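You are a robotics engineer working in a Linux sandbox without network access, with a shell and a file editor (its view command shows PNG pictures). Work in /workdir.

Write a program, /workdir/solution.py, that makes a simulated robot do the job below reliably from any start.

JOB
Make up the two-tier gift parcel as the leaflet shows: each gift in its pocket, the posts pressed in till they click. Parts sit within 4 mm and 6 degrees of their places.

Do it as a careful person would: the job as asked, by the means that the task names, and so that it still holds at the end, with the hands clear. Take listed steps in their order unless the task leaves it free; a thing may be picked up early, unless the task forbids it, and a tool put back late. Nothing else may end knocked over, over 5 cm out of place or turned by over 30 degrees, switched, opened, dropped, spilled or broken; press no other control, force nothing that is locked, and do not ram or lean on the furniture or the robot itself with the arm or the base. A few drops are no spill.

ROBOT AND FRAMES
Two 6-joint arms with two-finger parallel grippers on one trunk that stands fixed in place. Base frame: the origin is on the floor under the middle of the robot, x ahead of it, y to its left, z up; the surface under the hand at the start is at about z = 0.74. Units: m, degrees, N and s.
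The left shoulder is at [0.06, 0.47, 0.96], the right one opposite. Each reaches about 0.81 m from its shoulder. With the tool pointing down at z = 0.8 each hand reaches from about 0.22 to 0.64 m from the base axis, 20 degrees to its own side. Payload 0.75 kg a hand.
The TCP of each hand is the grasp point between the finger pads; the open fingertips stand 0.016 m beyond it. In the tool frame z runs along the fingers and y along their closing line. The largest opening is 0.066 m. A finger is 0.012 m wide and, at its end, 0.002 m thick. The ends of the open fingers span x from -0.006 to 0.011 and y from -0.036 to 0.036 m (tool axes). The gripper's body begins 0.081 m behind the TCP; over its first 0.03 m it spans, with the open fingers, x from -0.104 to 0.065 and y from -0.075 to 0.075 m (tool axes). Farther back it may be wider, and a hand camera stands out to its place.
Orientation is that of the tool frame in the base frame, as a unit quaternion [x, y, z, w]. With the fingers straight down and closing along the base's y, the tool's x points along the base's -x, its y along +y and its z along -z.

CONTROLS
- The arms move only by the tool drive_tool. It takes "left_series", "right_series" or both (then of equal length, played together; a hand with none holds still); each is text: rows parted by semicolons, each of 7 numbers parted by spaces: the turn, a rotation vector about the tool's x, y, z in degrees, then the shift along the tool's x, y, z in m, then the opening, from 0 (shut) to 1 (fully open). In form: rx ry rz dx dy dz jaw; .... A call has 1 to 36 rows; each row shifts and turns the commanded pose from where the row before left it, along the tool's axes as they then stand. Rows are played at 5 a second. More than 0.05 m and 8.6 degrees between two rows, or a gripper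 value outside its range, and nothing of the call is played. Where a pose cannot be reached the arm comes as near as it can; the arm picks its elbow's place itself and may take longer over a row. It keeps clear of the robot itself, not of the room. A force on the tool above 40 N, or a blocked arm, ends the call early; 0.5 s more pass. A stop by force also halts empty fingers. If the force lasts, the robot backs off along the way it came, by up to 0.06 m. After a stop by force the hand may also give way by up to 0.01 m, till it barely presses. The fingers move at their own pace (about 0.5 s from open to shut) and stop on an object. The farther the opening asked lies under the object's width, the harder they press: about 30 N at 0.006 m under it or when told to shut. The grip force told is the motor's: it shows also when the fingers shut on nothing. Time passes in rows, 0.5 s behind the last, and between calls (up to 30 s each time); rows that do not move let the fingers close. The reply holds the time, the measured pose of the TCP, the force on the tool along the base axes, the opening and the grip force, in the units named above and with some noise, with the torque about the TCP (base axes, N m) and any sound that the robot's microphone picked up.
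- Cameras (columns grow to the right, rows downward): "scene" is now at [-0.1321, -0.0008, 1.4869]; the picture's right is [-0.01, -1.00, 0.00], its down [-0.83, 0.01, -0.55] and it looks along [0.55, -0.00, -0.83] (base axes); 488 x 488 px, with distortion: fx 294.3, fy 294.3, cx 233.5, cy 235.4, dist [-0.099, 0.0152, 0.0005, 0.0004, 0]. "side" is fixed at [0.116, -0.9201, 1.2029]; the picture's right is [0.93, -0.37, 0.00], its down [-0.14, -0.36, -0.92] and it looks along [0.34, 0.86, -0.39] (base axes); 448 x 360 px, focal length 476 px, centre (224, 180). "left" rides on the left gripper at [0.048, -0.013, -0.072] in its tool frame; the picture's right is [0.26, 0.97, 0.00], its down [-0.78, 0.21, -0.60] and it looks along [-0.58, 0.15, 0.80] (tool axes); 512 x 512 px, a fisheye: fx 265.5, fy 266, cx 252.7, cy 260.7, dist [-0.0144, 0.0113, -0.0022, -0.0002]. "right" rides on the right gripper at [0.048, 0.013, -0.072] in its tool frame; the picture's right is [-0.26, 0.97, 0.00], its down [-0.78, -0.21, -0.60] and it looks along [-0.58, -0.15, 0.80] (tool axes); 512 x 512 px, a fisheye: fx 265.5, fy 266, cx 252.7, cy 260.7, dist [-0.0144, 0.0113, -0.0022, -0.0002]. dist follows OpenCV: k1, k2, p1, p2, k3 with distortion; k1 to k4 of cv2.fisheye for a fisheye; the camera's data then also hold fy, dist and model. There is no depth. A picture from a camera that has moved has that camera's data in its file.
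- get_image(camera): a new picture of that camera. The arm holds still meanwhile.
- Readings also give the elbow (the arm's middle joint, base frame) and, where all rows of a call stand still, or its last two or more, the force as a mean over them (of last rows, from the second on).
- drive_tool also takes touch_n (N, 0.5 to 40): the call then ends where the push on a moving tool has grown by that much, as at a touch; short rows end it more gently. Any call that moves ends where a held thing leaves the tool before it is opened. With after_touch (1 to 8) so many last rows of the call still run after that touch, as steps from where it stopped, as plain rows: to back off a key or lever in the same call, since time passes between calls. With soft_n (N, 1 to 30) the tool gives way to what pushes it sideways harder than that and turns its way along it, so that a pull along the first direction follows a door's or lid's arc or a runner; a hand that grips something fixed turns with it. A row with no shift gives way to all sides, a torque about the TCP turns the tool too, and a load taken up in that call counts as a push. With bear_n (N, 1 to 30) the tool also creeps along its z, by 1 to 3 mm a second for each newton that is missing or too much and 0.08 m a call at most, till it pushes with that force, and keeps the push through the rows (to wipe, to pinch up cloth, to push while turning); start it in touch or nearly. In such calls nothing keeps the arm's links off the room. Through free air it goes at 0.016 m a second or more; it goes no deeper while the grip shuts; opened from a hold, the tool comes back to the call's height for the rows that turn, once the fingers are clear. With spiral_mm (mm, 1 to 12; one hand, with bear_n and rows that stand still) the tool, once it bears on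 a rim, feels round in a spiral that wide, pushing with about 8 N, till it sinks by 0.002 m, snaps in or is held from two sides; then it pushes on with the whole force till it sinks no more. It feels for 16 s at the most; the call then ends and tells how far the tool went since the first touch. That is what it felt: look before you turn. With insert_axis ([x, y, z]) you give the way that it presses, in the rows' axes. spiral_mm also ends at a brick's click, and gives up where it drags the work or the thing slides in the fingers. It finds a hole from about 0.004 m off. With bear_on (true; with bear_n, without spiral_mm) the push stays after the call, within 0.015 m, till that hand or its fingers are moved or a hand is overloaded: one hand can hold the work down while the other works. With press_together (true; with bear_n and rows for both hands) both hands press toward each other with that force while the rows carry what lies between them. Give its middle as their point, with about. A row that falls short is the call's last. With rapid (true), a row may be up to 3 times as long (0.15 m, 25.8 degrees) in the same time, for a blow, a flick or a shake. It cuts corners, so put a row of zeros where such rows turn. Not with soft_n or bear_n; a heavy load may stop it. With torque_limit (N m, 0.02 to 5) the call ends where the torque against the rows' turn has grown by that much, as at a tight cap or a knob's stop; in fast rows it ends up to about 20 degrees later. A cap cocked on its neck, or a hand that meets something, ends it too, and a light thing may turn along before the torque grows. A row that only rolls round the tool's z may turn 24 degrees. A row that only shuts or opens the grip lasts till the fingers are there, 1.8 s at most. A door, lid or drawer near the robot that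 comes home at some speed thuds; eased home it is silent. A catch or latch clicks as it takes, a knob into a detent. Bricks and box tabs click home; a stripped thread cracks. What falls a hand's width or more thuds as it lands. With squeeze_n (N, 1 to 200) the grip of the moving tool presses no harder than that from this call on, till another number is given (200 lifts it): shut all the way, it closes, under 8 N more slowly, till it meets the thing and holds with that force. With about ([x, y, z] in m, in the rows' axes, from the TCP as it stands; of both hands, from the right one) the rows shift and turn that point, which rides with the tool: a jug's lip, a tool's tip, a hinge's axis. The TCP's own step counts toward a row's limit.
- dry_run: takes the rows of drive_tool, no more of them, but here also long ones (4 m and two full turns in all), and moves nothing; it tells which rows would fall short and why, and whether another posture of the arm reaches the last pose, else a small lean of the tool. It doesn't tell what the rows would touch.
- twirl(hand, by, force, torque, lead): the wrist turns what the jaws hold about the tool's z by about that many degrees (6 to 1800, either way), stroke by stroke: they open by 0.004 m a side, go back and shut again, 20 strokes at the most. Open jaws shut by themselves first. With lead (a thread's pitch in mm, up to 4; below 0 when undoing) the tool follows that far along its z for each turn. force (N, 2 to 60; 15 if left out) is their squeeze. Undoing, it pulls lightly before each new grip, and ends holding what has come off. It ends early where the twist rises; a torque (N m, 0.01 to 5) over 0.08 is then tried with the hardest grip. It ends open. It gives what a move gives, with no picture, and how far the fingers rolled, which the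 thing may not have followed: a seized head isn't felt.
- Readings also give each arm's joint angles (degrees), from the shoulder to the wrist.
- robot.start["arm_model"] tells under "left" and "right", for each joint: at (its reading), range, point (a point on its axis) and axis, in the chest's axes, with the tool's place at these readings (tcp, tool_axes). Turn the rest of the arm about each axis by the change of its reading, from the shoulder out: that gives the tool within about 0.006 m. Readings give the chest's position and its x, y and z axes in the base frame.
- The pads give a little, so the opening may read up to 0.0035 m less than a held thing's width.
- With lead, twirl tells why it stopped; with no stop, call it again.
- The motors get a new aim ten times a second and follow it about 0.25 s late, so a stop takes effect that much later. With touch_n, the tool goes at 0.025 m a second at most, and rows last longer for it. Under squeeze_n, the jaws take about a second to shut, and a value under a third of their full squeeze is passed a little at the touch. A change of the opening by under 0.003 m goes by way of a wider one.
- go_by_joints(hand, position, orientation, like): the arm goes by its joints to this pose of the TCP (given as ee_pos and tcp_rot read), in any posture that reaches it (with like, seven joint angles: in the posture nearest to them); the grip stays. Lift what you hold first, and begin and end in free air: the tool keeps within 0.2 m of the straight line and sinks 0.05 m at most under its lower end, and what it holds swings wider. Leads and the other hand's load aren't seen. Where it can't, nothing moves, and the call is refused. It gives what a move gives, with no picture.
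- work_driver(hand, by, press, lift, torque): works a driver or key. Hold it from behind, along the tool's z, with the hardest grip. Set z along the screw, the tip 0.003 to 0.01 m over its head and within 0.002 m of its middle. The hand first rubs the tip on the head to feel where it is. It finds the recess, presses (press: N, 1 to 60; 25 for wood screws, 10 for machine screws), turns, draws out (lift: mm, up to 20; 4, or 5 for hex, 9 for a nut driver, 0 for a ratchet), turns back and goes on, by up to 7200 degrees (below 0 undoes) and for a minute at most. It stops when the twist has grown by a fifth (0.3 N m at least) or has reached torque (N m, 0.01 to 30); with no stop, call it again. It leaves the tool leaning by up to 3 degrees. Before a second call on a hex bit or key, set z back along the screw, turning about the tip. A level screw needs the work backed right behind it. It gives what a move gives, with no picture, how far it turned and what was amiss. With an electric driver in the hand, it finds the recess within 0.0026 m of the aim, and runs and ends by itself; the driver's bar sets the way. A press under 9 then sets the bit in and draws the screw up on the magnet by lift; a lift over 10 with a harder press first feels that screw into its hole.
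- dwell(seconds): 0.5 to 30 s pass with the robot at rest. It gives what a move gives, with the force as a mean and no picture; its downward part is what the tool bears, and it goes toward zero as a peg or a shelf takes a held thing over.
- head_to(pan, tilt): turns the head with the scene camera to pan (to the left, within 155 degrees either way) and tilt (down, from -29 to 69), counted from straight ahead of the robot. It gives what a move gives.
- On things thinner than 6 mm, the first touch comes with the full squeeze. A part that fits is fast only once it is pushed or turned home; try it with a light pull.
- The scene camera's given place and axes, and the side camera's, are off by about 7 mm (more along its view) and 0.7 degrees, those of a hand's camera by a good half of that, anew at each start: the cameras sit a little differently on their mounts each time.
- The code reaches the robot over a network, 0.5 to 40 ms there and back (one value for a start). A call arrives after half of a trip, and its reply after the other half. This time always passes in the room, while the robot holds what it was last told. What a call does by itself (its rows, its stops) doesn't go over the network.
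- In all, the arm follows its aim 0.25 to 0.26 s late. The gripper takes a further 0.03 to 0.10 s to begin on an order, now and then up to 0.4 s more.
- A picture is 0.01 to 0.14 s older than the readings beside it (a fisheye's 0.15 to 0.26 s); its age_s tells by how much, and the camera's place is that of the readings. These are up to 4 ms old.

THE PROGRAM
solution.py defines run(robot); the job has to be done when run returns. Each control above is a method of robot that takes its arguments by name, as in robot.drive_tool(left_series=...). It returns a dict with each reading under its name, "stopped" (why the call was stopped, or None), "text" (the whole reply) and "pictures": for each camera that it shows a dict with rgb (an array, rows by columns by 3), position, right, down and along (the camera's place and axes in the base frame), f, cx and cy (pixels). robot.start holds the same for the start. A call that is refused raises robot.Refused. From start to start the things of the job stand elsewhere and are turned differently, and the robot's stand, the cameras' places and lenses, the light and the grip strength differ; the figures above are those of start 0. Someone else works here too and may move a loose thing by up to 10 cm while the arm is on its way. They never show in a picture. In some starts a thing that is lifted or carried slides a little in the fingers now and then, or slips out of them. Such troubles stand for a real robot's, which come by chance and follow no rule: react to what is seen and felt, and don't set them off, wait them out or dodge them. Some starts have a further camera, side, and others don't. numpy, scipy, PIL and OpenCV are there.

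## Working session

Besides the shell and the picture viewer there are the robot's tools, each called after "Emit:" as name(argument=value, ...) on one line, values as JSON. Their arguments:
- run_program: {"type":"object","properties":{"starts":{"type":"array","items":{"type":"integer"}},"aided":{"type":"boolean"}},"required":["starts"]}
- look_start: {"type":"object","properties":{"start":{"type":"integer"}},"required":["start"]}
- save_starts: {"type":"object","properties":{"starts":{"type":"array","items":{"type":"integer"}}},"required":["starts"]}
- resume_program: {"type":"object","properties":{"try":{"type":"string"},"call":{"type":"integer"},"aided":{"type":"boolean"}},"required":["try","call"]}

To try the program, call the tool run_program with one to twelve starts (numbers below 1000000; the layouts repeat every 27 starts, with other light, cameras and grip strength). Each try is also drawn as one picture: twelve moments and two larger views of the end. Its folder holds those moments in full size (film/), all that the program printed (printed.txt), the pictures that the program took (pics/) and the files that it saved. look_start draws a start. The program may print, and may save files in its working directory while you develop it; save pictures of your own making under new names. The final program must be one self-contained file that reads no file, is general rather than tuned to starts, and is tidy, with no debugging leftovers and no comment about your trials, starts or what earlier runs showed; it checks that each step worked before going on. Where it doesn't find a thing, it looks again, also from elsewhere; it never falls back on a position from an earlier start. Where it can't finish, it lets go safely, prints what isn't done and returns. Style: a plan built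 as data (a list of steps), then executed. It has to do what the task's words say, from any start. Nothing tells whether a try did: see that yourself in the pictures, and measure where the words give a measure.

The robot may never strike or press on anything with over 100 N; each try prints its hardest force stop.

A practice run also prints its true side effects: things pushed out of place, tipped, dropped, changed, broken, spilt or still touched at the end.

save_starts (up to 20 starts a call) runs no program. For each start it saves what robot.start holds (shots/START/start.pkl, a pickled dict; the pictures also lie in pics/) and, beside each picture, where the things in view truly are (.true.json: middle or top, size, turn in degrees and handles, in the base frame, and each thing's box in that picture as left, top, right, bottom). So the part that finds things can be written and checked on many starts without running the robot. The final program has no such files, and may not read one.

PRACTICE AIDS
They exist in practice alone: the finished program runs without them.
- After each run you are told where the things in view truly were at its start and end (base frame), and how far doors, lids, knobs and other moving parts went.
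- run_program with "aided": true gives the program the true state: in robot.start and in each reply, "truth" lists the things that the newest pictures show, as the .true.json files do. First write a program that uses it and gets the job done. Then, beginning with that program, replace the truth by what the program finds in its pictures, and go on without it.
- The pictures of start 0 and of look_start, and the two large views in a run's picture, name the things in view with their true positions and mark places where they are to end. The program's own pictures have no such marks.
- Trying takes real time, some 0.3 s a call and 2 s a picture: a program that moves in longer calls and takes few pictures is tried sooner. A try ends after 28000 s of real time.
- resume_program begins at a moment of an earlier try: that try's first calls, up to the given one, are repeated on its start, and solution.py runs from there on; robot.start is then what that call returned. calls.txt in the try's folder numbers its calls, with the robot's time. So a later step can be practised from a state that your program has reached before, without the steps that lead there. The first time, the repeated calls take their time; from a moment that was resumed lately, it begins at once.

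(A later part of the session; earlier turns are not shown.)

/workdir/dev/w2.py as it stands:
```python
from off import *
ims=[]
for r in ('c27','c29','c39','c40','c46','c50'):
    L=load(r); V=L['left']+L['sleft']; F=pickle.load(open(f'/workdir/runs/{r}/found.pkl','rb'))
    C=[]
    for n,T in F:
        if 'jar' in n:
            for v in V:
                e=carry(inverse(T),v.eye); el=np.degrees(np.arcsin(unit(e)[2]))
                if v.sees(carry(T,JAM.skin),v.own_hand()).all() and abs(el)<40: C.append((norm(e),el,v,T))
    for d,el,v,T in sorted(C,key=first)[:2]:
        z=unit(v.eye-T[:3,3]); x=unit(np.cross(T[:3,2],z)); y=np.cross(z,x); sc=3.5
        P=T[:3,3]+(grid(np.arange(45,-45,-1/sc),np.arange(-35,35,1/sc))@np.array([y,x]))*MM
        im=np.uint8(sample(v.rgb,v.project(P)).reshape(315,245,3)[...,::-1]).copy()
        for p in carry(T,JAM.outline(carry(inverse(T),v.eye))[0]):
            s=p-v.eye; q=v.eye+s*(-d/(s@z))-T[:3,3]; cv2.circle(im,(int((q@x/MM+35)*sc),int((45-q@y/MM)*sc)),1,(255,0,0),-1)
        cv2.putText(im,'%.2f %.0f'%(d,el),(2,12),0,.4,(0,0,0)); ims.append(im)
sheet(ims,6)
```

View /workdir/tmp/m.png

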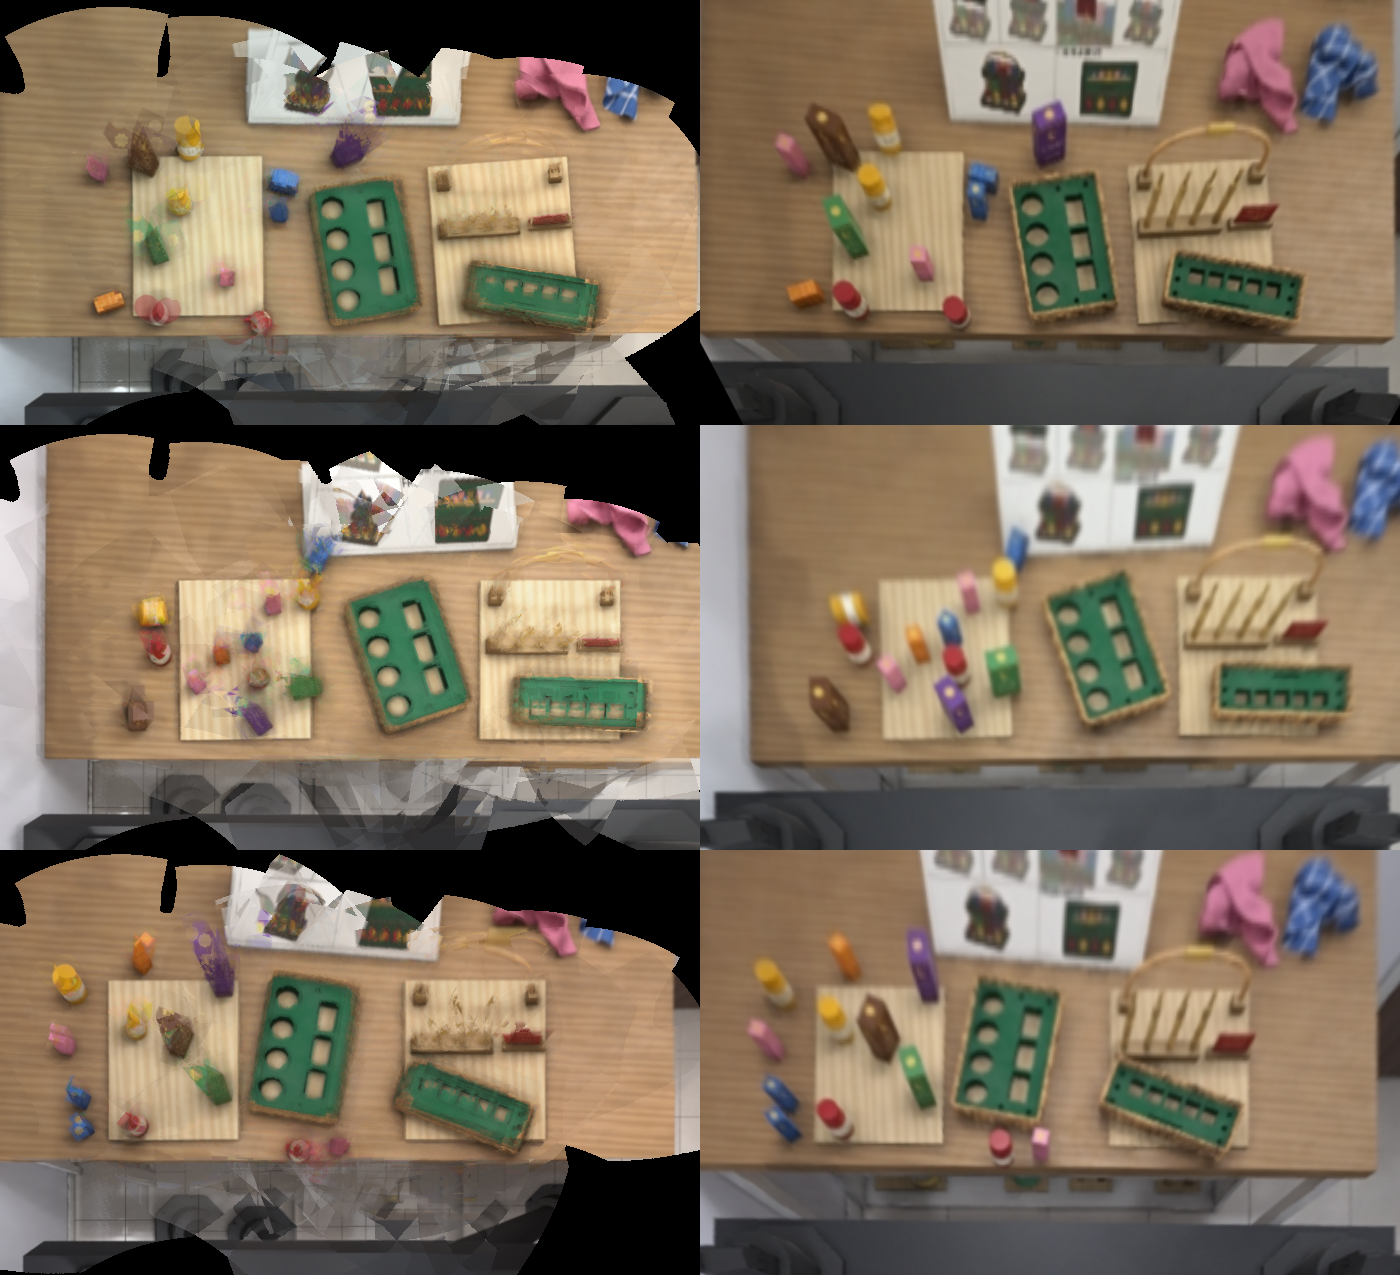

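```bash
cd /workdir/dev; sed -i "s|F=pickle.load(open(f'/workdir/runs/{r}/found.pkl','rb'))|F=[(t['name'],refine(JAM if 'jam' in t['name'] else HONEY,tpose(t),V,[])[1]) for t in L['truth'] if 'jar' in t['name'] and t['tilt']<2]|" w2.py; python3 w2.py && echo ok
```

```text
ok
```

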